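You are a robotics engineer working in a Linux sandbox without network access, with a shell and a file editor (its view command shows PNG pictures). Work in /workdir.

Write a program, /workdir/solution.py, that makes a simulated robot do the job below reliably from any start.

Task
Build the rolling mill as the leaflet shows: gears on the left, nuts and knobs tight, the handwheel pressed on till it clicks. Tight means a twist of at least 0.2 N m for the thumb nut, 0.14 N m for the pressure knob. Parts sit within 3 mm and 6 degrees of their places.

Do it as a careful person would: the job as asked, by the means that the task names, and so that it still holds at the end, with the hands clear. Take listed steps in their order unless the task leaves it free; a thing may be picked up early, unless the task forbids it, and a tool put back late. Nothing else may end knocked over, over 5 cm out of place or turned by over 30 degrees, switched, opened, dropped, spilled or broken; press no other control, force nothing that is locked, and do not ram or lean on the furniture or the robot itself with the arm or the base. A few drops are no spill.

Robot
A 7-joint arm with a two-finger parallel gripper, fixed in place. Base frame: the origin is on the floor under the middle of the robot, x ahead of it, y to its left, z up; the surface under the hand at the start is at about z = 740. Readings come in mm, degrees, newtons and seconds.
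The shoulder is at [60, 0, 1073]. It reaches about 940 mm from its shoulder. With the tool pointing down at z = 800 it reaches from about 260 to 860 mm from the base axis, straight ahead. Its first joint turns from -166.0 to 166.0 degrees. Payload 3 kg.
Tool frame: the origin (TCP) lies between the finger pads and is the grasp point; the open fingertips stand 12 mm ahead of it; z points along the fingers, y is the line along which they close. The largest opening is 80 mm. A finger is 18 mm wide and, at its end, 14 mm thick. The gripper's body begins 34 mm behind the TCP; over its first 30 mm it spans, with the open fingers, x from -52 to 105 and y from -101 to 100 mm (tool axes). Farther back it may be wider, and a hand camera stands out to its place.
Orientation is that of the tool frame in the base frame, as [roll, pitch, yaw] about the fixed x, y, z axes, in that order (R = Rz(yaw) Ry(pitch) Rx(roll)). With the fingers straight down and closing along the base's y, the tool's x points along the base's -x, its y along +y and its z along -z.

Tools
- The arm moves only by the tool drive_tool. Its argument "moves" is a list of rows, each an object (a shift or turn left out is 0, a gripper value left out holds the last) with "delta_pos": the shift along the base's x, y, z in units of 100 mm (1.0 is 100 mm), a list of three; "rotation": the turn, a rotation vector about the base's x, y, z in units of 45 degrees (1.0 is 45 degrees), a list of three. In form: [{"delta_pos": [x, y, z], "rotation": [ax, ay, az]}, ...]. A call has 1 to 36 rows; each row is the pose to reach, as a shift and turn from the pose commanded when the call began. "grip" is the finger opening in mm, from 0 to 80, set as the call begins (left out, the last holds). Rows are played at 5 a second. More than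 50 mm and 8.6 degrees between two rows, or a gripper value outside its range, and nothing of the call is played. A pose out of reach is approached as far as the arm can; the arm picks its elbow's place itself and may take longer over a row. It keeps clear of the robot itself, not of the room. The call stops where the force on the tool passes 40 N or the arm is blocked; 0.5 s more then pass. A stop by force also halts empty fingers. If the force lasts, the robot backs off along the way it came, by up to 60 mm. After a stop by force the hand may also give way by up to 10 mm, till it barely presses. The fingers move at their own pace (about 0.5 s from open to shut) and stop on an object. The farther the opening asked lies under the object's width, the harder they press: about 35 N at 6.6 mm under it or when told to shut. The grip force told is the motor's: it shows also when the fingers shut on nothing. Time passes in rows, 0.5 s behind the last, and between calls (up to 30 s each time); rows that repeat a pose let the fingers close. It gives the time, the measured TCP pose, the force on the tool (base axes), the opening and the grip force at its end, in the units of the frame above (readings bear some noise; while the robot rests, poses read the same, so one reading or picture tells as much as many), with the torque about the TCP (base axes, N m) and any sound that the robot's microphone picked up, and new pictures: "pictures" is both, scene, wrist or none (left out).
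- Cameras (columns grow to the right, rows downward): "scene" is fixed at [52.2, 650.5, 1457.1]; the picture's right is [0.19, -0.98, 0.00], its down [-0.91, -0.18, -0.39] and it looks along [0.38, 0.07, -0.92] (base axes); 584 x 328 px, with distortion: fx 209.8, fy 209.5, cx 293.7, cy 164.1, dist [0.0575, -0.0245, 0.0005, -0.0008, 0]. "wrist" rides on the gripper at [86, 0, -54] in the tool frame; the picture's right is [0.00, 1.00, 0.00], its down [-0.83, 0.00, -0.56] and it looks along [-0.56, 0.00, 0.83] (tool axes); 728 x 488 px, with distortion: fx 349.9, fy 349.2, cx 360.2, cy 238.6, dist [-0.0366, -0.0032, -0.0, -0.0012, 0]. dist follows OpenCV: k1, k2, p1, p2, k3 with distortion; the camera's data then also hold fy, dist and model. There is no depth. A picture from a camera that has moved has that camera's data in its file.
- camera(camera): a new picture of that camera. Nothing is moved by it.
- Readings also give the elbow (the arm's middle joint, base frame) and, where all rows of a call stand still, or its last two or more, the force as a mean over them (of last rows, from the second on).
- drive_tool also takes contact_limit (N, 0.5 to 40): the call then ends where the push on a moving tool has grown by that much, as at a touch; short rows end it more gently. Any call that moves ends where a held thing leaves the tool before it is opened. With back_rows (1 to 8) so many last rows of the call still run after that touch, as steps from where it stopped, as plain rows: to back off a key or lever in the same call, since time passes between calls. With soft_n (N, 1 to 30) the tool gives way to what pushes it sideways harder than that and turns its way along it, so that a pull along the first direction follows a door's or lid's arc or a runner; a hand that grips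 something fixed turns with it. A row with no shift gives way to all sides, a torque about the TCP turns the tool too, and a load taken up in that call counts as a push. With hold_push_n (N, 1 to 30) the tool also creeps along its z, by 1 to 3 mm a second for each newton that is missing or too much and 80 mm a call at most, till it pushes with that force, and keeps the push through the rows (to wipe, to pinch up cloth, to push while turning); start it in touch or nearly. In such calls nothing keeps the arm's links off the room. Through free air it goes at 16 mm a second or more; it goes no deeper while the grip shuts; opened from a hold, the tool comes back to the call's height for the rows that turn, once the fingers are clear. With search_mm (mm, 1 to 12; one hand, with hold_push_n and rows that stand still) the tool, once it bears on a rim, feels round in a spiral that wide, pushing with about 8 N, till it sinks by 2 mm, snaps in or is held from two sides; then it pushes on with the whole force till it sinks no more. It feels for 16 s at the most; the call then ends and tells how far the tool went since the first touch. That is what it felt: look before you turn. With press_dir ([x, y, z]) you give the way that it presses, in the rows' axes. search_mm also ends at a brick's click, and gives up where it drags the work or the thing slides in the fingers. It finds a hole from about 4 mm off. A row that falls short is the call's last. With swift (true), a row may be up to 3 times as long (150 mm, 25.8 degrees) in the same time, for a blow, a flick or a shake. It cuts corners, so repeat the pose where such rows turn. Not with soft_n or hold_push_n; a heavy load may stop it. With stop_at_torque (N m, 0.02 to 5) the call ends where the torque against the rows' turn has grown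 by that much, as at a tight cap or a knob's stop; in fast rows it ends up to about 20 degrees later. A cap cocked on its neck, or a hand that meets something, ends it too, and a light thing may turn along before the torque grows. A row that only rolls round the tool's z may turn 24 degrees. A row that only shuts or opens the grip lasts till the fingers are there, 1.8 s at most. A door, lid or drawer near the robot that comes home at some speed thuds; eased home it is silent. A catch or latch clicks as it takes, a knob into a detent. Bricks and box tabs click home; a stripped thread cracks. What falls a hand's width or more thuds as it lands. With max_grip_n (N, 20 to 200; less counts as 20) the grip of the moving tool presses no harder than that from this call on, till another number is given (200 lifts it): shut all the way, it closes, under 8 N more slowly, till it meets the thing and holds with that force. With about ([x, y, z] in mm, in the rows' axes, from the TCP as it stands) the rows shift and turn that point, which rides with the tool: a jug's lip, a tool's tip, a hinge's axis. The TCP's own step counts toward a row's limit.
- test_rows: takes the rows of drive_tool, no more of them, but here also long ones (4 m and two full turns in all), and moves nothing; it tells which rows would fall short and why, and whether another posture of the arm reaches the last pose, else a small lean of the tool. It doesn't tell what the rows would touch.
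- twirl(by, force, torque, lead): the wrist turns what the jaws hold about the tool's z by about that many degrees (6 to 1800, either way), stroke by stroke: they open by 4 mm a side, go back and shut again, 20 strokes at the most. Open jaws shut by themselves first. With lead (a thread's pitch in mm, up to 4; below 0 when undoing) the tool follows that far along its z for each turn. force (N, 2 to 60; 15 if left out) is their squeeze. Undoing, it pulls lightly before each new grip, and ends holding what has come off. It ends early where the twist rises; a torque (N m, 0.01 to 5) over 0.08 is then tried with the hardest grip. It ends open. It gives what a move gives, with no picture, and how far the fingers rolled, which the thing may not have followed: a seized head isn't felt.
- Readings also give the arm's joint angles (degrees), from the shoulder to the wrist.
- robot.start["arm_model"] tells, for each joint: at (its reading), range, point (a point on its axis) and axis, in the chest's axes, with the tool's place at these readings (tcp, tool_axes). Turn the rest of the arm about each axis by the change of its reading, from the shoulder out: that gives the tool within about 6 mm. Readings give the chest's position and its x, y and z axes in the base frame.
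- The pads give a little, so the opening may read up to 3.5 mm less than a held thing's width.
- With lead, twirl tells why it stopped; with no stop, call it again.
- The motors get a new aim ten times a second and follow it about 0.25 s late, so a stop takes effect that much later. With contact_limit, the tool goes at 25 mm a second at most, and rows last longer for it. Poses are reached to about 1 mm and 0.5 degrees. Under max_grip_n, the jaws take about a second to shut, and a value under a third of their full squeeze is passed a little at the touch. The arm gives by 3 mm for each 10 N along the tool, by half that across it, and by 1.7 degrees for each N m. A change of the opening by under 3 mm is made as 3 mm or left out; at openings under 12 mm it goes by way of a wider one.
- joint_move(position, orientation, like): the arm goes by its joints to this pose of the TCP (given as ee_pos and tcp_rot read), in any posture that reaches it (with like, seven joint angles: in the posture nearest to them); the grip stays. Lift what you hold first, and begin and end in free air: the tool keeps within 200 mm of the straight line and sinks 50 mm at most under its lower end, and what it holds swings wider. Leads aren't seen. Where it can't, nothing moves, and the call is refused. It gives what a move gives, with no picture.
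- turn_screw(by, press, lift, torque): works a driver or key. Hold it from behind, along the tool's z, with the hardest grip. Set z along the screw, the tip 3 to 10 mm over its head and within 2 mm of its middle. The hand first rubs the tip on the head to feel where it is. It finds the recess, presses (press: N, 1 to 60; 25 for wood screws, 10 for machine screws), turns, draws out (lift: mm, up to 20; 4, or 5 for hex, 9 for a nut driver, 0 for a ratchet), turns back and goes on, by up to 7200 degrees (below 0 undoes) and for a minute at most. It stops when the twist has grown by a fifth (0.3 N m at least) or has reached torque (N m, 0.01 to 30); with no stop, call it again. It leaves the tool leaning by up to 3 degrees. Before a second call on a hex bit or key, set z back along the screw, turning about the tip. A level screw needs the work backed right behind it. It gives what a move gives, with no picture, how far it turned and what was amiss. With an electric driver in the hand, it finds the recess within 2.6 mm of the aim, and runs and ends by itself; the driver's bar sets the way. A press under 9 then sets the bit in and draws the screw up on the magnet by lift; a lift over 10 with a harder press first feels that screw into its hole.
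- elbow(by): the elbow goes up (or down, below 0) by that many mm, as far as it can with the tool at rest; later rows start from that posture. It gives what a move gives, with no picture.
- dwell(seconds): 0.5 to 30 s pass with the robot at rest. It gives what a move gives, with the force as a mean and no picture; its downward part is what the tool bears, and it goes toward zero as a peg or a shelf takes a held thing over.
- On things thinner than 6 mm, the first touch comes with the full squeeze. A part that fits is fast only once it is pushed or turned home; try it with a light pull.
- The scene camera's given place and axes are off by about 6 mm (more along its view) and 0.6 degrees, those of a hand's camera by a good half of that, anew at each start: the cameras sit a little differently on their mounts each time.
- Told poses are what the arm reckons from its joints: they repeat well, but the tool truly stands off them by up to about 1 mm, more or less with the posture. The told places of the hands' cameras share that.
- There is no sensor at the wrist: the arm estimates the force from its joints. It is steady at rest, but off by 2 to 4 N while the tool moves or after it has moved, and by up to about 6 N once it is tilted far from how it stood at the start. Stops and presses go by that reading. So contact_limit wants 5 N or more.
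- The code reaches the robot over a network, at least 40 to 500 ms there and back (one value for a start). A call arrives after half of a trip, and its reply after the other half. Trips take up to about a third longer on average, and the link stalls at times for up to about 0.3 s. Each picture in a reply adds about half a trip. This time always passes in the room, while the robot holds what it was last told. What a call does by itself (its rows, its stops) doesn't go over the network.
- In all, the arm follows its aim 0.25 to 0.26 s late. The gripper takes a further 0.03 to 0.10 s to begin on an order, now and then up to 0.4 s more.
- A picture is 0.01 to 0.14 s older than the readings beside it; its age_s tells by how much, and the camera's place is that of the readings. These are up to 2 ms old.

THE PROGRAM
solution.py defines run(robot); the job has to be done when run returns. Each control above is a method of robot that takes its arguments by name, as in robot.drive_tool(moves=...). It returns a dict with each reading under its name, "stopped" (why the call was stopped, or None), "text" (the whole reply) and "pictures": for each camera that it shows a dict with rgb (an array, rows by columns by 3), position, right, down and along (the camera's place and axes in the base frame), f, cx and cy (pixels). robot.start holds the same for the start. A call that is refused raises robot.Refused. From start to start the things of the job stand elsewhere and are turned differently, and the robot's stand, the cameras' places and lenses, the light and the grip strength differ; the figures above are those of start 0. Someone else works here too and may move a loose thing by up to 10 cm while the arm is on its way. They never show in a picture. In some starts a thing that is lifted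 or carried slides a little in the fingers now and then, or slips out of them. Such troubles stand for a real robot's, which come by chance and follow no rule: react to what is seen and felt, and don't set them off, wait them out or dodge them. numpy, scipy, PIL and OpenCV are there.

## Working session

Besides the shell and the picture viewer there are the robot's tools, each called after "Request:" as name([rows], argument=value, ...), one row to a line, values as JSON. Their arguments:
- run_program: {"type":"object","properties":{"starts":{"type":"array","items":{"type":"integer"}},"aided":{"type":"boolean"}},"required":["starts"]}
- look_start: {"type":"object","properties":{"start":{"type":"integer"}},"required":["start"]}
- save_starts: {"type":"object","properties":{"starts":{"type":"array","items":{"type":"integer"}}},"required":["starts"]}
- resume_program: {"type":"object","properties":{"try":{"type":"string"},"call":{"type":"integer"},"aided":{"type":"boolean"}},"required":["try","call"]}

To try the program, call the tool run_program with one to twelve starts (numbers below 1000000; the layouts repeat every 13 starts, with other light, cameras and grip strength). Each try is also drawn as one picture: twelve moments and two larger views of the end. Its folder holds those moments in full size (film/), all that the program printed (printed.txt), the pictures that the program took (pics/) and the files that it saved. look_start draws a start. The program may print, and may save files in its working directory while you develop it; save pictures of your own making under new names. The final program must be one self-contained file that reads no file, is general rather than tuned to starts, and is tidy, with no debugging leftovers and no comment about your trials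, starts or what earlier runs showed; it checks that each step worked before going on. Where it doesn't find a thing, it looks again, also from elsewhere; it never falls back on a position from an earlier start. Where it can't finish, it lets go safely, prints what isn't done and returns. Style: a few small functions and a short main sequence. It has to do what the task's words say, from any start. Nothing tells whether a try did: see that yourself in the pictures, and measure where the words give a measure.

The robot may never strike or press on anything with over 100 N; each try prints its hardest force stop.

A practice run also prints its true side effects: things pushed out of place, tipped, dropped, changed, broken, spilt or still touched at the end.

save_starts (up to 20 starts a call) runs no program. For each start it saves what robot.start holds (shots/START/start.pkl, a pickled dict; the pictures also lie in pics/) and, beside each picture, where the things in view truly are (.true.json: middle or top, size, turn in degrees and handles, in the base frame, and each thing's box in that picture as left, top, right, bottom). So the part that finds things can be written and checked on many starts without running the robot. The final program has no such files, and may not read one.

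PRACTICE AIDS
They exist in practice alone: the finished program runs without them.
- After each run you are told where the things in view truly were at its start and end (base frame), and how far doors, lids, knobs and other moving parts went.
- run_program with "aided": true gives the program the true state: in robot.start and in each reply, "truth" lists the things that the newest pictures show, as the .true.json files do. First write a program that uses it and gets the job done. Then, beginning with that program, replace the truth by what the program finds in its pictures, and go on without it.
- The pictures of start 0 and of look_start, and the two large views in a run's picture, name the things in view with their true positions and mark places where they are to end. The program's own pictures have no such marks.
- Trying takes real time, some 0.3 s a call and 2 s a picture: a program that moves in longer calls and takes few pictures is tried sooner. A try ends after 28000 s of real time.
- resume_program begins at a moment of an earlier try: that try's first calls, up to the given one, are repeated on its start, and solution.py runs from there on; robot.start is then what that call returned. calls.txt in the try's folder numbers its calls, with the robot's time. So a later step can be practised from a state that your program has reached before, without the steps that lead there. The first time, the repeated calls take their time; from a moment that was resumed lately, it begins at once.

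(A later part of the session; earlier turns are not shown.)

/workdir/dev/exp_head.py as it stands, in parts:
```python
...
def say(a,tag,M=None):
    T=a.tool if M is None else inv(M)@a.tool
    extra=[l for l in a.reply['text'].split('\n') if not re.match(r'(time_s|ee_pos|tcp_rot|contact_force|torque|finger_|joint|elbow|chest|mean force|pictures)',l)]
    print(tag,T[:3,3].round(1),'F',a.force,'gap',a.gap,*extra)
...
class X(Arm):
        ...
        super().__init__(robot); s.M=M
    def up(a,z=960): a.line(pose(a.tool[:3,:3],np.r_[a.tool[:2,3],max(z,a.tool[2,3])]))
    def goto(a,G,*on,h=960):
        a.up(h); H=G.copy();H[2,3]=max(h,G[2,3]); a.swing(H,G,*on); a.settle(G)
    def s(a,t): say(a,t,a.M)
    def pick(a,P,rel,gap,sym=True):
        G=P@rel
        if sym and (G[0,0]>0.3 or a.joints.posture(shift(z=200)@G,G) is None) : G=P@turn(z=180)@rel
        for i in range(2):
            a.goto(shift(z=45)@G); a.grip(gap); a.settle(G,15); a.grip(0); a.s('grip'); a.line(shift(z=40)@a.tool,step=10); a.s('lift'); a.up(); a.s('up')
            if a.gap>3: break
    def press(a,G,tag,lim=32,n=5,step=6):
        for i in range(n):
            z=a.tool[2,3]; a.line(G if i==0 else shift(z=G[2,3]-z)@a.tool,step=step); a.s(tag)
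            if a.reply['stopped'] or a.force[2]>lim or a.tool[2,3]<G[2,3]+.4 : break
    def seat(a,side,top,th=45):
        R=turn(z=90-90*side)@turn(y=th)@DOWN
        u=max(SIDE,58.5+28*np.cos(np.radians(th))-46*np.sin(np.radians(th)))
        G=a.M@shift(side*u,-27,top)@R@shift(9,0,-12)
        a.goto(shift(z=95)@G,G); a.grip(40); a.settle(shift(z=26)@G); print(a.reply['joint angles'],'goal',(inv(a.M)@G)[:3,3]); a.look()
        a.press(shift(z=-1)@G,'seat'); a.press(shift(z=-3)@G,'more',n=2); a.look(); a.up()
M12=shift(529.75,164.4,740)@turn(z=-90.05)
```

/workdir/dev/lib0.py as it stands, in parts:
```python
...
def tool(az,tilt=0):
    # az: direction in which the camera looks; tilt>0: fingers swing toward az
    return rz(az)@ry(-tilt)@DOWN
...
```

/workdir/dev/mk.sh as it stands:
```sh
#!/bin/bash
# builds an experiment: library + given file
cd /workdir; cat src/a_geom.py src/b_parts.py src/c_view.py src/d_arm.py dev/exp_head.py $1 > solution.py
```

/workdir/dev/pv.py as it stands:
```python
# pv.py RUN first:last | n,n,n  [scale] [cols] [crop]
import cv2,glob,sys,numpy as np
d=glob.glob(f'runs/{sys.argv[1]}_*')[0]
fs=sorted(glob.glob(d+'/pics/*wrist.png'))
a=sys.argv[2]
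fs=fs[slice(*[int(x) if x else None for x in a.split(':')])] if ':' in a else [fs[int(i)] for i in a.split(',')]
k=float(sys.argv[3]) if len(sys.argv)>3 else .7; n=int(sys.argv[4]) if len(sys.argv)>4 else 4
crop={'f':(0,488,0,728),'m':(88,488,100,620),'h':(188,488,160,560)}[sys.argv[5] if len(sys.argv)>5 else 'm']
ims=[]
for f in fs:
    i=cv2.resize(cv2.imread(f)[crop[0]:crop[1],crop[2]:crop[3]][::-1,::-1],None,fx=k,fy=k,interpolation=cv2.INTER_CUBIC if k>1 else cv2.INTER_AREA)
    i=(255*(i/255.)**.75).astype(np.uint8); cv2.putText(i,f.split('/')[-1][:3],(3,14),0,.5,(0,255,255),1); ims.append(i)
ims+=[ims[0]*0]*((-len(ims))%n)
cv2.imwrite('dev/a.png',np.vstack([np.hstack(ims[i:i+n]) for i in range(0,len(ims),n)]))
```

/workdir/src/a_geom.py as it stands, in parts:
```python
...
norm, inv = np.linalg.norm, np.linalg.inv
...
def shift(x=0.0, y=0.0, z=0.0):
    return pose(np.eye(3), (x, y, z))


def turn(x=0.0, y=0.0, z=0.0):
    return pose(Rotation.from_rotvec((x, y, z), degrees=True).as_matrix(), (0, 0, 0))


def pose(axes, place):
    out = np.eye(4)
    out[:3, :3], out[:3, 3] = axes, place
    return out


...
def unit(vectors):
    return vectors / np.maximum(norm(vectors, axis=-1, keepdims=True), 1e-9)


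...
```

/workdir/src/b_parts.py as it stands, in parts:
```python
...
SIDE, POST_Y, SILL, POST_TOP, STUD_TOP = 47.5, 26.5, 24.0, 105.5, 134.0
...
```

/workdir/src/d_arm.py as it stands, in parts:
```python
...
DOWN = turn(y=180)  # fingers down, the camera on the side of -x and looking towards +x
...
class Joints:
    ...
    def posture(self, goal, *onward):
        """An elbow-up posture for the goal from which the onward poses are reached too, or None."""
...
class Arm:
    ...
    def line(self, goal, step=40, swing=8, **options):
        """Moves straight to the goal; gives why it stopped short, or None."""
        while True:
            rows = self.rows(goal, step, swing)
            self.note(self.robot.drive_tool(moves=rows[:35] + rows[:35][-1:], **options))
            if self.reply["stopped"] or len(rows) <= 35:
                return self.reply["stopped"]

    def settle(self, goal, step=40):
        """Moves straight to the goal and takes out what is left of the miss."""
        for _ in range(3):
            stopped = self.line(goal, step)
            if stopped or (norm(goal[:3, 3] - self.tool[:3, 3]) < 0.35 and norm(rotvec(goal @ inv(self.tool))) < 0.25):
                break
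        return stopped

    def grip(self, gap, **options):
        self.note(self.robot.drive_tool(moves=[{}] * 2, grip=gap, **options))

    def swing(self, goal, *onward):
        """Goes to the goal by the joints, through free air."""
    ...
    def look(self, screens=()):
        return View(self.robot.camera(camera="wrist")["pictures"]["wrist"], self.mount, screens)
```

```bash
cd /workdir && python3 - <<'E'
s=open('dev/exp_head.py').read()
s=s.replace("    def up(a,z=960): a.line(pose(a.tool[:3,:3],np.r_[a.tool[:2,3],max(z,a.tool[2,3])]))","""    def above(a,G,z):
        H=G.copy();H[2,3]=max(z,G[2,3]);d=H[:2,3]-(60,0);H[:2,3]+=unit(d)*max(0,350-norm(d));return H
    def up(a,z=960): a.line(a.above(a.tool,z))""")
s=s.replace("H=G.copy();H[2,3]=max(h,G[2,3]); a.swing(H,G,*on); a.settle(G)","a.swing(a.above(G,h),*on); a.settle(G)")
s=s.replace("(G[0,0]>0.3 or a.joints.posture(shift(z=200)@G,G) is None)","G[0,0]>0.3")
s=s.replace("a.press(shift(z=-1)@G,'seat'); a.press(shift(z=-3)@G,'more',n=2); a.look()","a.press(shift(z=-2)@G,'seat',n=3,lim=26)")
open('dev/exp_head.py','w').write(s)
E
cat > dev/e1.py <<'E'
def run(robot):
    a=X(robot,M12); M=a.M
    rel=shift(z=28)@turn(z=90)@DOWN
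    for side,P in ((1,shift(350,-46,740)@turn(z=-64)),(-1,shift(691,187,740)@turn(z=56))):
        a.pick(P,rel,45); a.goto(M@shift(side*SIDE,0,110)@rel); a.look(); a.press(M@shift(side*SIDE,0,47)@rel,'tall'); a.press(M@shift(side*SIDE,0,44)@rel,'tall',n=3,lim=26); a.grip(34); a.up()
    rel=turn(z=180)@DOWN
    a.pick(shift(485.3,374.6,763.7)@turn(z=-86.7),rel,50,False)
    a.goto(M@shift(z=150)@rel)
    for z in (85,79,77,76): a.press(M@shift(z=z)@rel,f'roll{z}',n=1)
    a.grip(45); a.up(); a.look()
    rel=shift(z=16)@turn(z=90)@DOWN
    for side,P in ((1,shift(559.2,368.4,740)@turn(z=-90)),(-1,shift(707,99,740)@turn(z=-64))):
        a.pick(P,rel,45); a.goto(M@shift(side*SIDE,0,110)@rel); a.look(); a.press(M@shift(side*SIDE,0,80)@rel,'black'); a.press(M@shift(side*SIDE,0,77)@rel,'black',n=3,lim=26); a.grip(34); a.up()
    rel=shift(z=26)@turn(z=180)@DOWN
    a.pick(shift(608.4,4,740)@turn(z=-88.5),rel,35,False); a.look()
    a.goto(M@shift(z=140)@rel); a.look()
    for z in (134,132,128,120,110,107,105): a.press(M@shift(z=z)@rel,f'bridge{z}',n=1,step=3)
    a.grip(30); a.up(); a.look()
E
dev/mk.sh dev/e1.py
```

```text
(no output)
```

Request:
resume_program(try="runs/010_start12", call=106, aided=true)

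```text
start 12: the program ran to its end; ended at 318 s after 145 calls; force stops 3, the hardest at 42 N; side effects: none; picture: runs/011_start12/film.png
truly, at the start (base frame, mm): short bearing middle [647.0, 270.0, 749.0], turned 158.0 degrees; tall bearing middle [691.0, 187.0, 756.0], turned 56.0 degrees; black bearing middle [559.0, 369.0, 754.0], turned -90.0 degrees; short bearing middle [349.0, -161.0, 749.0], turned 108.0 degrees; tall bearing middle [350.0, -46.0, 756.0], turned -64.0 degrees; black bearing middle [707.0, 99.0, 754.0], turned -64.0 degrees; grooved roller middle [411.0, 376.0, 764.0], turned 1.0 degrees; plain roller middle [485.0, 369.0, 764.0], turned -176.0 degrees; mill bridge middle [609.0, 5.0, 756.0], turned -89.0 degrees; thumb nut middle [387.0, 134.0, 747.0], turned 126.0 degrees; pressure knob middle [520.0, -234.0, 752.0], turned -102.0 degrees; thumb nut middle [328.0, 163.0, 747.0], turned 57.0 degrees; pressure knob middle [714.0, -129.0, 752.0], turned 69.0 degrees; red handwheel middle [453.0, -39.0, 758.0], turned -89.0 degrees; screw holder middle [570.0, -140.0, 748.0], turned -90.0 degrees
truly, at the end (base frame, mm): black bearing middle [530.0, 117.0, 833.0], turned -90.0 degrees; short bearing middle [530.0, 117.0, 775.0], turned 90.0 degrees; tall bearing middle [530.0, 118.0, 800.0], turned -90.0 degrees; plain roller middle [530.0, 160.0, 817.0], turned 180.0 degrees; mill bridge middle [531.0, 165.0, 863.0], turned -90.0 degrees; thumb nut middle [387.0, 134.0, 747.0], turned 126.0 degrees; pressure knob middle [520.0, -234.0, 752.0], turned -102.0 degrees; thumb nut middle [328.0, 163.0, 747.0], turned 57.0 degrees; pressure knob middle [714.0, -129.0, 752.0], turned 69.0 degrees; red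 handwheel middle [453.0, -39.0, 758.0], turned -89.0 degrees; roller rest middle [449.0, 373.0, 746.0], turned -86.0 degrees; leaflet middle [849.0, 188.0, 873.0], turned -91.0 degrees; screw holder middle [570.0, -140.0, 748.0], turned -90.0 degrees
77 [ 0.4 -0.2 77.3] F [-0.1 -0.4 -3.3] gap 31.6 stops so far: 1, the hardest at 42 N
roll76 [-0.7  0.  76.9] F [-1.6 -1.2  0.9] gap 31.6 stops so far: 1, the hardest at 42 N
grip [-203.5   29.    16.1] F [ 0.5 -0.5  0.1] gap 24.9 stops so far: 1, the hardest at 42 N
lift [-203.3   28.6   55.9] F [-1.1 -0.6 -0.1] gap 24.9 stops so far: 1, the hardest at 42 N
up [-203.4   28.6  220.1] F [ 0.6 -1.1 -0.2] gap 24.9 stops so far: 1, the hardest at 42 N
black [ 47.1   0.7 104.3] F [-6.1 -1.2 18. ] gap 24.9 stops so far: 1, the hardest at 42 N
black [ 47.2   0.6 104.1] F [-3.9 -2.   3. ] gap 24.9 stops so far: 2, the hardest at 42 N stopped in row 3: the force on the tool passed its limit at 40 N (the readings are from after the stop); the commanded pose is now the measured one
black [ 47.1   0.6 104.1] F [-10.8  -5.3  28.5] gap 24.9 stops so far: 2, the hardest at 42 N
grip [ 65.5 177.2  15.7] F [-0.5 -0.7  0.9] gap 24.9 stops so far: 2, the hardest at 42 N
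lift [ 65.3 177.5  56.1] F [ 0.7  1.  -2.2] gap 24.9 stops so far: 2, the hardest at 42 N
up [ 65.5 177.1 220.5] F [-1.7 -1.1 -0.2] gap 24.9 stops so far: 2, the hardest at 42 N
black [-47.9   0.5 104.3] F [-4.4 -3.9 19.3] gap 24.9 stops so far: 2, the hardest at 42 N
black [-47.9   0.5 104.3] F [-4.5 -2.4  2.4] gap 24.9 stops so far: 3, the hardest at 42 N stopped in row 3: the force on the tool passed its limit at 40 N (the readings are from after the stop); the commanded pose is now the measured one
black [-47.9   0.5 104.3] F [-10.5  -5.   29.8] gap 24.9 stops so far: 3, the hardest at 42 N
grip [159.7  78.3  25.2] F [-0.2 -1.5  1.1] gap 14.0 stops so far: 3, the hardest at 42 N
lift [160.1  78.5  65.7] F [-0.1 -1.6 -3.4] gap 14.0 stops so far: 3, the hardest at 42 N
up [160.4  78.2 220.1] F [ 0.3 -1.2 -0.2] gap 14.0 stops so far: 3, the hardest at 42 N
bridge134 [ -0.2   0.4 159.8] F [-0.1  0.2 -1.7] gap 14.0 stops so far: 3, the hardest at 42 N
bridge132 [ -0.1   0.4 157.5] F [-0.4  0.5 -1.7] gap 14.0 stops so far: 3, the hardest at 42 N
bridge128 [  0.4  -0.8 154.4] F [-0.2 -0.1 -2.6] gap 14.0 stops so far: 3, the hardest at 42 N
bridge120 [ -0.3   0.5 146.3] F [ 0.  -0.7 -2.9] gap 14.0 stops so far: 3, the hardest at 42 N
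bridge110 [ -0.6   0.5 141.6] F [ 0.2 -2.  10.3] gap 14.0 stops so far: 3, the hardest at 42 N
bridge107 [ -0.9   0.7 138.6] F [-3.4 -0.2 24.5] gap 14.0 stops so far: 3, the hardest at 42 N
bridge105 [ -0.6   0.7 132. ] F [-4.   2.2 24.8] gap 14.0 stops so far: 3, the hardest at 42 N
```

```bash
cd /workdir && sed -i "s/|pictures)'/|pictures|stops so)'/" dev/exp_head.py; grep -v '^lift\|^up' runs/011_start12/printed.txt | head -14 | cut -c1-70; tail -3 runs/011_start12/calls.txt; python3 dev/pv.py 011 1: 0.8 4
```

```text
grip [ 210.8 -179.4   28.2] F [-0.3 -3.8 -0.4] gap 24.9 stops so far: 
tall [46.7  0.8 81.7] F [-2.4 -1.  15. ] gap 24.9 stops so far: 1, the
tall [46.8  0.9 74.9] F [-4.1 -1.3 16. ] gap 24.9 stops so far: 1, the
tall [47.   1.  72.1] F [-2.  -0.4 15.2] gap 24.9 stops so far: 1, the
grip [-23.4 160.9  27.9] F [-0.1 -0.5  2.6] gap 24.9 stops so far: 1, 
tall [-47.7   0.9  82.7] F [-3.4 -1.4 16.1] gap 24.9 stops so far: 1, 
tall [-47.7   0.7  74.6] F [-2.9 -0.4 14.5] gap 24.9 stops so far: 1, 
tall [-47.8   0.8  72.1] F [-3.7 -1.2 15.2] gap 24.9 stops so far: 1, 
grip [-210.2  -44.8   24.1] F [-0.4 -1.8  3.8] gap 31.6 stops so far: 
roll85 [-0.3 -0.6 85.4] F [-1.4 -0.3 -3.3] gap 31.6 stops so far: 1, t
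roll79 [ 0.3 -0.2 78.8] F [-0.2 -0.5 -3.6] gap 31.6 stops so far: 1, t
roll77 [ 0.4 -0.2 77.3] F [-0.1 -0.4 -3.3] gap 31.6 stops so far: 1, t
roll76 [-0.7  0.  76.9] F [-1.6 -1.2  0.9] gap 31.6 stops so far: 1, t
grip [-203.5   29.    16.1] F [ 0.5 -0.5  0.1] gap 24.9 stops so far: 
249 316.8 s drive_tool
250 318.2 s drive_tool
251 318.2 s camera
```

View /workdir/dev/a.png

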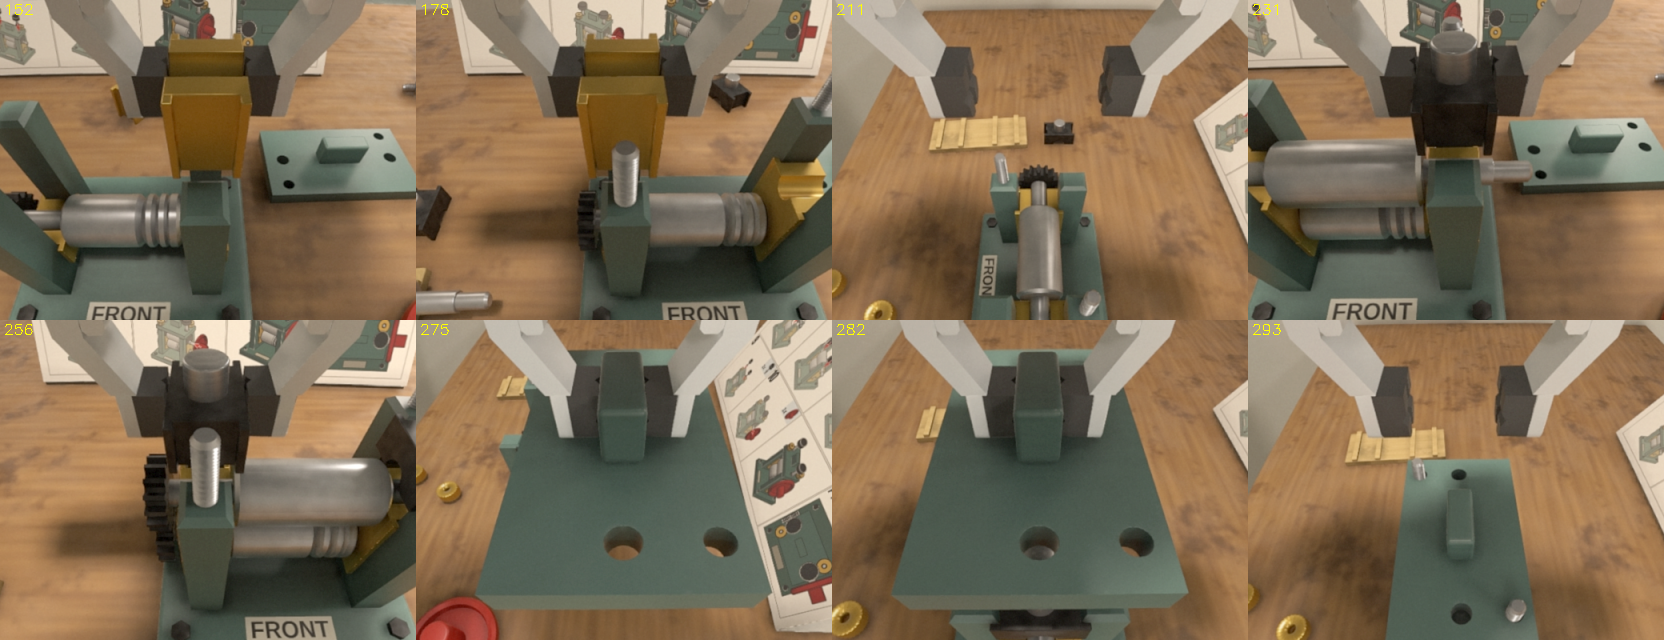

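```bash
cd /workdir; ls; ls src dev runs; wc -l src/*.py; cat src/a_geom.py src/b_parts.py
```

```text
dev
pics
runs
shots
solution.py
src
start0
dev:
a.png
b.png
c.png
dim.py
e1.py
exp_head.py
geo.py
ik1.py
leaf.py
lib0.py
m1.py
m2.py
mk.sh
mount12.pkl
mount12b.pkl
pv.py
scenes.png
sheet.py
truth.py
wrists.png

runs:
002_start1
003_start12
004_start12
005_start12
006_start12
007_start12
008_start12
009_start12
010_start12
011_start12

src:
a_geom.py
b_parts.py
c_view.py
d_arm.py
  130 src/a_geom.py
   43 src/b_parts.py
   96 src/c_view.py
  113 src/d_arm.py
  382 total
import itertools

import cv2
import numpy as np
from scipy import ndimage
from scipy.spatial import ConvexHull
from scipy.spatial.transform import Rotation

norm, inv = np.linalg.norm, np.linalg.inv


# ---------------------------------------------------------------- poses (4 x 4 matrices, mm and degrees)

def shift(x=0.0, y=0.0, z=0.0):
    return pose(np.eye(3), (x, y, z))


def turn(x=0.0, y=0.0, z=0.0):
    return pose(Rotation.from_rotvec((x, y, z), degrees=True).as_matrix(), (0, 0, 0))


def pose(axes, place):
    out = np.eye(4)
    out[:3, :3], out[:3, 3] = axes, place
    return out


def twist(six):
    return shift(*six[:3]) @ turn(*six[3:])


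def moved(frame, points):
    return np.asarray(points, float) @ frame[:3, :3].T + frame[:3, 3]


def rotvec(frame):
    return Rotation.from_matrix(frame[:3, :3]).as_rotvec(degrees=True)


def heading(vector):
    return np.degrees(np.arctan2(vector[1], vector[0]))


def unit(vectors):
    return vectors / np.maximum(norm(vectors, axis=-1, keepdims=True), 1e-9)


# ---------------------------------------------------------------- shapes

class Block:
    """A convex solid between two rings of corners."""

    def __init__(self, low, high, round_=False):
        self.low, self.high, self.round = np.array(low, float), np.array(high, float), round_
        self.corners = np.vstack([self.low, self.high])
        self.planes = np.unique(ConvexHull(self.corners).equations.round(6), axis=0)

    def at(self, frame):
        return Block(moved(frame, self.low), moved(frame, self.high), self.round)

    def outside(self, points):
        """About how far the points lie outside (below 0 inside)."""
        return (points @ self.planes[:, :3].T + self.planes[:, 3]).max(-1)

    def span(self, points, eye, grow):
        """Where the lines from the points (0) to the eye (1) enter and leave the block."""
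        height = points @ self.planes[:, :3].T + self.planes[:, 3] - grow
        slope = (eye - points) @ self.planes[:, :3].T + 1e-12
        t = -height / slope
        return np.where(slope < 0, t, 0).max(1).clip(0), np.where(slope > 0, t, 1).min(1)

    def edges(self, step):
        """Rows of point, direction and, on a round side, the normal that makes it an outline."""
        flat = np.zeros_like(self.low)
        outward = self.low - self.low.mean(0) + self.high - self.high.mean(0)
        along = unit(self.high - self.low)
        outward = unit(outward - along * (outward * along).sum(1, keepdims=True)) * self.round
        rows = []
        for starts, ends, normals in ((self.low, np.roll(self.low, 1, 0), flat),
                                      (self.high, np.roll(self.high, 1, 0), flat), (self.low, self.high, outward)):
            for a, b, normal in zip(starts, ends, normals):
                count = max(1, int(norm(b - a) / step + 0.37))
                rows += [np.r_[a + (b - a) * (i + 0.5) / count, unit(b - a), normal] for i in range(count)]
        return np.array(rows)


def box(width, depth, z0, z1, x=0.0, y=0.0, taper=0.0):
    signs = np.array([(-1, -1), (1, -1), (1, 1), (-1, 1)])
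    return Block(*(np.c_[signs * (width / 2 - less, depth / 2 - less) + (x, y), [z] * 4]
                   for z, less in ((z0, 0), (z1, taper))))


def rod(width, z0, z1, x=0.0, y=0.0, taper=0.0):
    angles = np.radians(np.arange(0, 360, 15))
    circle = 1.004 * np.c_[np.cos(angles), np.sin(angles)]
    return Block(*(np.c_[circle * (width / 2 - less) + (x, y), [z] * len(angles)]
                   for z, less in ((z0, 0), (z1, taper))), round_=True)


class Shape:
    """Blocks, less some cuts, with points along the edges that a picture can show."""

    def __init__(self, blocks, cuts=(), step=2.0):
        self.blocks, self.cuts = list(blocks), list(cuts)
        self.corners = np.vstack([block.corners for block in self.blocks])
        rows = np.vstack([block.edges(step) for block in self.blocks + self.cuts])
        points, along = rows[:, :3], rows[:, 3:6]
        across = unit(np.cross(along, (0.31, 0.53, 0.79)))
        angles = np.radians(np.arange(0, 360, 15))[:, None, None]
        filled = self.holds(points + 0.4 * (np.cos(angles) * across + np.sin(angles) * np.cross(along, across))).sum(0)
        rows = rows[(filled > 0) & (filled < 23) & ((abs(filled - 12) > 1) | rows[:, 6:].any(1))]
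        self.points, self.along, self.normals = rows[:, :3], rows[:, 3:6], rows[:, 6:]

    def holds(self, points):
        inside = np.any([block.outside(points) < 0 for block in self.blocks], 0)
        return inside & np.all([cut.outside(points) > 0 for cut in self.cuts], 0)

    def hides(self, points, eye, grow=-0.15):
        tunnels = [cut.span(points, eye, -grow) for cut in self.cuts]
        hidden = np.zeros(len(points), bool)
        for block in self.blocks:
            enter, leave = block.span(points, eye, grow)
            hidden |= (enter < leave) & np.all([(a > enter) | (b < leave) for a, b in tunnels], 0)
        return hidden

    def seen_from(self, eye):
        """Indices of the edge points that show from the eye (in the shape's own frame)."""
        grazing = abs((unit(eye - self.points) * self.normals).sum(1)) < 0.131
        index = np.flatnonzero(grazing)
        return index[~self.hides(self.points[index], eye)]


# ---------------------------------------------------------------- the mill, its parts and the hand
# The mill's frame: origin under the middle of its plate, x to the right, y to the back, z up.

SIDE, POST_Y, SILL, POST_TOP, STUD_TOP = 47.5, 26.5, 24.0, 105.5, 134.0
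LYING = turn(y=90)


def mill_shape():
    blocks = [box(150, 119.5, 0, 12), box(50, 14.5, 12, 12.5, 0, -48.2)]
    for x in (-SIDE, SIDE):
        blocks += [box(18, 2 * POST_Y, 12, SILL, x), rod(7.6, POST_TOP, STUD_TOP, x, POST_Y * np.sign(x))]
        for y in (-POST_Y, POST_Y):
            blocks += [box(18, 20, 12, POST_TOP - 3, x, y), box(18, 20, POST_TOP - 3, POST_TOP, x, y, taper=2.8)]
    return Shape(blocks, step=3)


def bearing_shape(height, grooves, *more):
    blocks = [box(25, 32, 0, height), box(2.8, 40, 0, height, -11.1), box(2.8, 40, 0, height, 11.1), *more]
    return Shape(blocks, [rod(14, -12.5, 12.5).at(shift(z=z) @ LYING) for z in grooves], step=1.5)


def roller_shape(*shaft):
    blocks = [rod(32, -32.2, 32.2), rod(32, 32.2, 34.2, taper=2), rod(32, -32.2, -34.2, taper=2), rod(35.5, -72, -63.4)]
    return Shape(block.at(LYING) for block in blocks + list(shaft))


SHAPES = {
    "mill": mill_shape(),
    "short": bearing_shape(18, [18]),
    "tall": bearing_shape(33, [0, 33]),
    "black": bearing_shape(18, [0], rod(14, 18, 28)),
    "grooved": roller_shape(rod(12.8, -63.4, 59)),
    "plain": roller_shape(rod(12.8, -63.4, 66), rod(9.6, 66, 83.5)),
    "bridge": Shape([box(124, 73, 0, 12), box(35.5, 13, 12, 31.5)],
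                    [rod(d, 0, 12, s * SIDE, s * y) for s in (-1, 1) for d, y in ((9, POST_Y), (10.4, 0))]),
    "nut": Shape([rod(25.8, 3, 15), rod(16, 0, 3)], [rod(7.5, 0, 15)], step=1.5),
    "knob": Shape([rod(32.6, -12.6, 0), rod(10, -36, -12.6), rod(16, -39, -36), rod(9.2, -46, -39),
                   rod(9.2, -46, -51.2, taper=1)], step=1.5),
    "wheel": Shape([rod(82.5, 0, 9.5), rod(82.5, 9.5, 12.5, taper=3), rod(23.6, 12.5, 35.6)]),
    "holder": Shape([box(45, 120, 0, 16)], [rod(11.3, 0, 16, 0, y) for y in (-35, 35)]),
}
```

```bash
cd /workdir; cat src/c_view.py src/d_arm.py; cat dev/exp_head.py; cat dev/mk.sh; cat dev/e1.py
```

```text
# ---------------------------------------------------------------- pictures, and fitting shapes to them

class View:
    """A picture with its camera. `mount` corrects the camera's told place on the hand."""

    def __init__(self, picture, mount=np.eye(4), screens=()):
        self.rgb = np.asarray(picture["rgb"], np.float32)
        self.tone = cv2.GaussianBlur(np.sqrt(self.rgb + 4) * 16, (0, 0), 0.7)
        axes = np.array([picture["right"], picture["down"], picture["along"]]).T
        self.told = pose(Rotation.from_matrix(axes).as_matrix(), picture["position"])
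        self.focal = np.array([picture["f"], picture.get("fy", picture["f"])])
        self.centre = np.array([picture["cx"], picture["cy"]])
        self.lens = np.array(picture.get("dist", np.zeros(5)), float)
        self.mount, self.screens = mount, list(screens)

    @property
    def frame(self):
        return self.told @ self.mount

    def pixels(self, points, frame=None):
        local = moved(inv(self.frame if frame is None else frame), points)
        x, y = np.moveaxis(local[..., :2] / np.maximum(local[..., 2:], 1e-3), -1, 0).clip(-1.6, 1.6)
        k1, k2, p1, p2, k3 = self.lens
        r = x * x + y * y
        radial = 1 + r * (k1 + r * (k2 + r * k3))
        return self.centre + self.focal * np.stack([x * radial + 2 * p1 * x * y + p2 * (r + 2 * x * x),
                                                    y * radial + p1 * (r + 2 * y * y) + 2 * p2 * x * y], -1)

    def shows(self, points, border=8):
        """Which points lie in the picture and behind none of the screens (shape, pose)."""
        uv = self.pixels(points)
        shown = np.all((uv > border) & (uv < np.array(self.rgb.shape[1::-1]) - border), -1)
        for shape, frame in self.screens:
            local = inv(frame)
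            shown[shown] = ~shape.hides(moved(local, points[shown]), moved(local, self.frame[:3, 3]), 0.3)
        return shown


def sample(image, uv):
    uv = uv.astype(np.float32)
    return cv2.remap(image, uv[..., 0], uv[..., 1], cv2.INTER_CUBIC, borderMode=cv2.BORDER_REPLICATE)


def match_edges(view, shape, frame, blur):
    """For each edge point that shows: its place, its normal in the picture, where the picture
    has an edge near it (blur in pixels) and how sure that edge is (0 to 1)."""
    index = shape.seen_from(moved(inv(frame), view.frame[:3, 3]))
    index = index[view.shows(moved(frame, shape.points[index]))]
    if len(index) == 0:
        return index, np.zeros((0, 2)), np.zeros(0), np.zeros(0)
    uv = view.pixels(moved(frame, shape.points[index]))
    along = unit(view.pixels(moved(frame, shape.points[index] + 0.2 * shape.along[index])) - uv)
    normal = along[:, ::-1] * (1, -1)
    steps = np.arange(-2.5 * blur - 2, 2.5 * blur + 2.01, 0.5)
    line = uv[:, None] + normal[:, None] * steps[:, None]
    profile = sum(sample(view.tone, line + side * along[:, None]) for side in (-1.5, 0, 1.5)) / 3
    slope = norm(profile[:, 2:] - profile[:, :-2], axis=-1)
    before, here, after = slope[:, :-2], slope[:, 1:-1], slope[:, 2:]
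    offset = steps[2:-2] + 0.25 * ((after - before) / np.maximum(2 * here - before - after, 1e-3)).clip(-1, 1)
    peak = (here >= before) & (here > after)
    pull = peak * here ** 2 / (here ** 2 + 40) * np.exp(-0.5 * (offset / blur) ** 2)
    weight = pull * np.sqrt(here)
    target = (uv * normal).sum(1) + (weight * offset).sum(1) / np.maximum(weight.sum(1), 1e-9)
    return index, normal, target, pull.max(1)


def fit(views, shape, frame, free, blurs=(4, 3, 2, 1.5, 1, 1, 1), calibrate=False):
    """Moves a shape onto the edges in the views, along the twists `free` (rows of six, in the
    shape's frame); `calibrate` also frees the camera's mount. Gives the pose and the share of edges met."""
    free = np.asarray(free, float)
    for blur in blurs:
        rows, misses, weights = [], [], []
        for view in views:
            index, normal, target, sure = match_edges(view, shape, frame, blur)

            def across(change=np.eye(4), camera=np.eye(4)):
                return (view.pixels(moved(frame @ change, shape.points[index]), view.frame @ camera) * normal).sum(1)

            now = across()
            columns = [across(change=twist(0.01 * way)) for way in free]
            columns += [across(camera=twist(0.01 * way)) for way in np.eye(6) if calibrate]
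            rows.append((np.array(columns) - now).T / 0.01)
            misses.append(target - now)
            weights.append(sure)
        rows, misses, weights = np.vstack(rows), np.concatenate(misses), np.concatenate(weights)
        if len(weights) < 12:
            return frame, 0.0
        step = np.linalg.solve((rows.T * weights) @ rows + 0.05 * np.eye(rows.shape[1]), (rows.T * weights) @ misses)
        frame = frame @ twist(step[:len(free)] @ free)
        if calibrate:
            mount = views[0].mount @ twist(step[len(free):])
            for view in views:
                view.mount = mount
    return frame, float(weights.mean())


# ---------------------------------------------------------------- the arm

DOWN = turn(y=180)  # fingers down, the camera on the side of -x and looking towards +x


class Trouble(Exception):
    """A step did not go as meant."""


class Joints:
    """The arm's kinematics, from the model that the robot gives."""

    def __init__(self, start):
        model = start["arm_model"]
        chest = pose(np.array(start["chest axes"]).T, start["chest position"])
        self.zero, self.limits = np.array(model["at"], float), np.array(model["range"], float)
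        self.points, self.axes = moved(chest, model["point"]), unit(np.array(model["axis"]) @ chest[:3, :3].T)
        self.tool = chest @ pose(np.array(model["tool_axes"]).T, model["tcp"])

    def forward(self, angles):
        """The tool's pose, and each joint's place and axis."""
        frame, points, axes = np.eye(4), [], []
        for point, axis, angle in zip(self.points, self.axes, np.radians(angles - self.zero)):
            points.append(moved(frame, point))
            axes.append(frame[:3, :3] @ axis)
            rotation = cv2.Rodrigues(axis * angle)[0]
            frame = frame @ pose(rotation, point - rotation @ point)
        return frame @ self.tool, np.array(points), np.array(axes)

    def solve(self, goal, angles):
        """Angles near the given ones that reach the goal with the third joint left as it is, or None."""
        angles, others = np.array(angles, float), [0, 1, 3, 4, 5, 6]
        for _ in range(30):
            tool, points, axes = self.forward(angles)
            miss = np.r_[(goal[:3, 3] - tool[:3, 3]) / 300, cv2.Rodrigues(goal[:3, :3] @ tool[:3, :3].T)[0].ravel()]
            if norm(miss) < 2e-3:
                angles[6] = (angles[6] - self.limits[6].mean() + 180) % 360 + self.limits[6].mean() - 180
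                return angles
            jacobian = np.c_[np.cross(axes, tool[:3, 3] - points) / 300, axes][others].T
            step = np.linalg.solve(jacobian.T @ jacobian + 1e-3 * np.eye(6), jacobian.T @ miss)
            angles[others] += np.degrees(step) / max(1, 2 * abs(step).max())
        return None

    def slack(self, angles):
        return np.minimum(angles - self.limits[:, 0], self.limits[:, 1] - angles).min()

    def posture(self, goal, *onward):
        """An elbow-up posture for the goal from which the onward poses are reached too, or None."""
        bearing = heading(goal[:3, 3] - self.points[0])
        best, best_cost = None, np.inf
        for swing in (0, 25, -25, 50, -50, 75, -75):
            chain = [[bearing - swing, 20, swing, 115, 0, 55, bearing + heading(-goal[:3, 0] * (1, -1, 1))]]
            for each in (goal, *onward):
                chain.append(None if chain[-1] is None else self.solve(each, chain[-1]))
            if chain[-1] is None or abs(np.diff(chain[1:], axis=0)).max(initial=0) > 90:
                continue
            slack = min(self.slack(angles) for angles in chain[1:])
            cost = abs(swing) + 6 * max(0, 18 - slack)
            if slack > 3 and cost < best_cost:
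                best, best_cost = chain[1], cost
            if best_cost <= abs(swing) + 25:
                break
        return best


class Arm:
    def __init__(self, robot):
        self.robot, self.joints, self.mount = robot, Joints(robot.start), np.eye(4)
        self.note(robot.start)

    def note(self, reply):
        self.reply, self.gap, self.force = reply, reply["finger_gap"], np.array(reply["contact_force"])
        self.tool = pose(Rotation.from_euler("xyz", reply["tcp_rot"], degrees=True).as_matrix(), reply["ee_pos"])
        return reply

    def rows(self, goal, step, swing):
        way, spin = goal[:3, 3] - self.tool[:3, 3], rotvec(goal @ inv(self.tool))
        count = max(1, int(np.ceil(max(norm(way) / step, norm(spin) / swing))))
        return [{"delta_pos": (way * part / 100).tolist(), "rotation": (spin * part / 45).tolist()}
                for part in np.arange(1, count + 1) / count]

    def line(self, goal, step=40, swing=8, **options):
        """Moves straight to the goal; gives why it stopped short, or None."""
        while True:
            rows = self.rows(goal, step, swing)
            self.note(self.robot.drive_tool(moves=rows[:35] + rows[:35][-1:], **options))
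            if self.reply["stopped"] or len(rows) <= 35:
                return self.reply["stopped"]

    def settle(self, goal, step=40):
        """Moves straight to the goal and takes out what is left of the miss."""
        for _ in range(3):
            stopped = self.line(goal, step)
            if stopped or (norm(goal[:3, 3] - self.tool[:3, 3]) < 0.35 and norm(rotvec(goal @ inv(self.tool))) < 0.25):
                break
        return stopped

    def grip(self, gap, **options):
        self.note(self.robot.drive_tool(moves=[{}] * 2, grip=gap, **options))

    def swing(self, goal, *onward):
        """Goes to the goal by the joints, through free air."""
        angles = self.joints.posture(goal, *onward)
        if angles is None:
            raise Trouble("a pose is out of reach")
        tilt = Rotation.from_matrix(goal[:3, :3]).as_euler("xyz", degrees=True)
        self.note(self.robot.joint_move(position=goal[:3, 3].tolist(), orientation=tilt.tolist(), like=angles.tolist()))
        return self.reply["stopped"]

    def look(self, screens=()):
        return View(self.robot.camera(camera="wrist")["pictures"]["wrist"], self.mount, screens)

import pickle,re
np.set_printoptions(precision=2,suppress=True,linewidth=170)
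I6=np.eye(6); FLAT=I6[[0,1,5]]
def say(a,tag,M=None):
    T=a.tool if M is None else inv(M)@a.tool
    extra=[l for l in a.reply['text'].split('\n') if not re.match(r'(time_s|ee_pos|tcp_rot|contact_force|torque|finger_|joint|elbow|chest|mean force|pictures|stops so)',l)]
    print(tag,T[:3,3].round(1),'F',a.force,'gap',a.gap,*extra)
CAM=np.array([86.,0,-54]); ALONG=np.array([-0.562,0,0.827])
def eye(target,az,tilt,dist):
    R=turn(z=az)@turn(y=-tilt)@DOWN
    return shift(*target)@R@shift(*(-ALONG*dist-CAM))
class X(Arm):
    def __init__(s,robot,M):
        super().__init__(robot); s.M=M
    def above(a,G,z):
        H=G.copy();H[2,3]=max(z,G[2,3]);d=H[:2,3]-(60,0);H[:2,3]+=unit(d)*max(0,350-norm(d));return H
    def up(a,z=960): a.line(a.above(a.tool,z))
    def goto(a,G,*on,h=960):
        a.up(h); a.swing(a.above(G,h),*on); a.settle(G)
    def s(a,t): say(a,t,a.M)
    def pick(a,P,rel,gap,sym=True):
        G=P@rel
        if sym and G[0,0]>0.3 : G=P@turn(z=180)@rel
        for i in range(2):
            a.goto(shift(z=45)@G); a.grip(gap); a.settle(G,15); a.grip(0); a.s('grip'); a.line(shift(z=40)@a.tool,step=10); a.s('lift'); a.up(); a.s('up')
            if a.gap>3: break
    def press(a,G,tag,lim=32,n=5,step=6):
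        for i in range(n):
            z=a.tool[2,3]; a.line(G if i==0 else shift(z=G[2,3]-z)@a.tool,step=step); a.s(tag)
            if a.reply['stopped'] or a.force[2]>lim or a.tool[2,3]<G[2,3]+.4 : break
    def seat(a,side,top,th=45):
        R=turn(z=90-90*side)@turn(y=th)@DOWN
        u=max(SIDE,58.5+28*np.cos(np.radians(th))-46*np.sin(np.radians(th)))
        G=a.M@shift(side*u,-27,top)@R@shift(9,0,-12)
        a.goto(shift(z=95)@G,G); a.grip(40); a.settle(shift(z=26)@G); print(a.reply['joint angles'],'goal',(inv(a.M)@G)[:3,3]); a.look()
        a.press(shift(z=-2)@G,'seat',n=3,lim=26); a.up()
M12=shift(529.75,164.4,740)@turn(z=-90.05)
#!/bin/bash
# builds an experiment: library + given file
cd /workdir; cat src/a_geom.py src/b_parts.py src/c_view.py src/d_arm.py dev/exp_head.py $1 > solution.py
def run(robot):
    a=X(robot,M12); M=a.M
    rel=shift(z=28)@turn(z=90)@DOWN
    for side,P in ((1,shift(350,-46,740)@turn(z=-64)),(-1,shift(691,187,740)@turn(z=56))):
        a.pick(P,rel,45); a.goto(M@shift(side*SIDE,0,110)@rel); a.look(); a.press(M@shift(side*SIDE,0,47)@rel,'tall'); a.press(M@shift(side*SIDE,0,44)@rel,'tall',n=3,lim=26); a.grip(34); a.up()
    rel=turn(z=180)@DOWN
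    a.pick(shift(485.3,374.6,763.7)@turn(z=-86.7),rel,50,False)
    a.goto(M@shift(z=150)@rel)
    for z in (85,79,77,76): a.press(M@shift(z=z)@rel,f'roll{z}',n=1)
    a.grip(45); a.up(); a.look()
    rel=shift(z=16)@turn(z=90)@DOWN
    for side,P in ((1,shift(559.2,368.4,740)@turn(z=-90)),(-1,shift(707,99,740)@turn(z=-64))):
        a.pick(P,rel,45); a.goto(M@shift(side*SIDE,0,110)@rel); a.look(); a.press(M@shift(side*SIDE,0,80)@rel,'black'); a.press(M@shift(side*SIDE,0,77)@rel,'black',n=3,lim=26); a.grip(34); a.up()
    rel=shift(z=26)@turn(z=180)@DOWN
    a.pick(shift(608.4,4,740)@turn(z=-88.5),rel,35,False); a.look()
    a.goto(M@shift(z=140)@rel); a.look()
    for z in (134,132,128,120,110,107,105): a.press(M@shift(z=z)@rel,f'bridge{z}',n=1,step=3)
    a.grip(30); a.up(); a.look()
```

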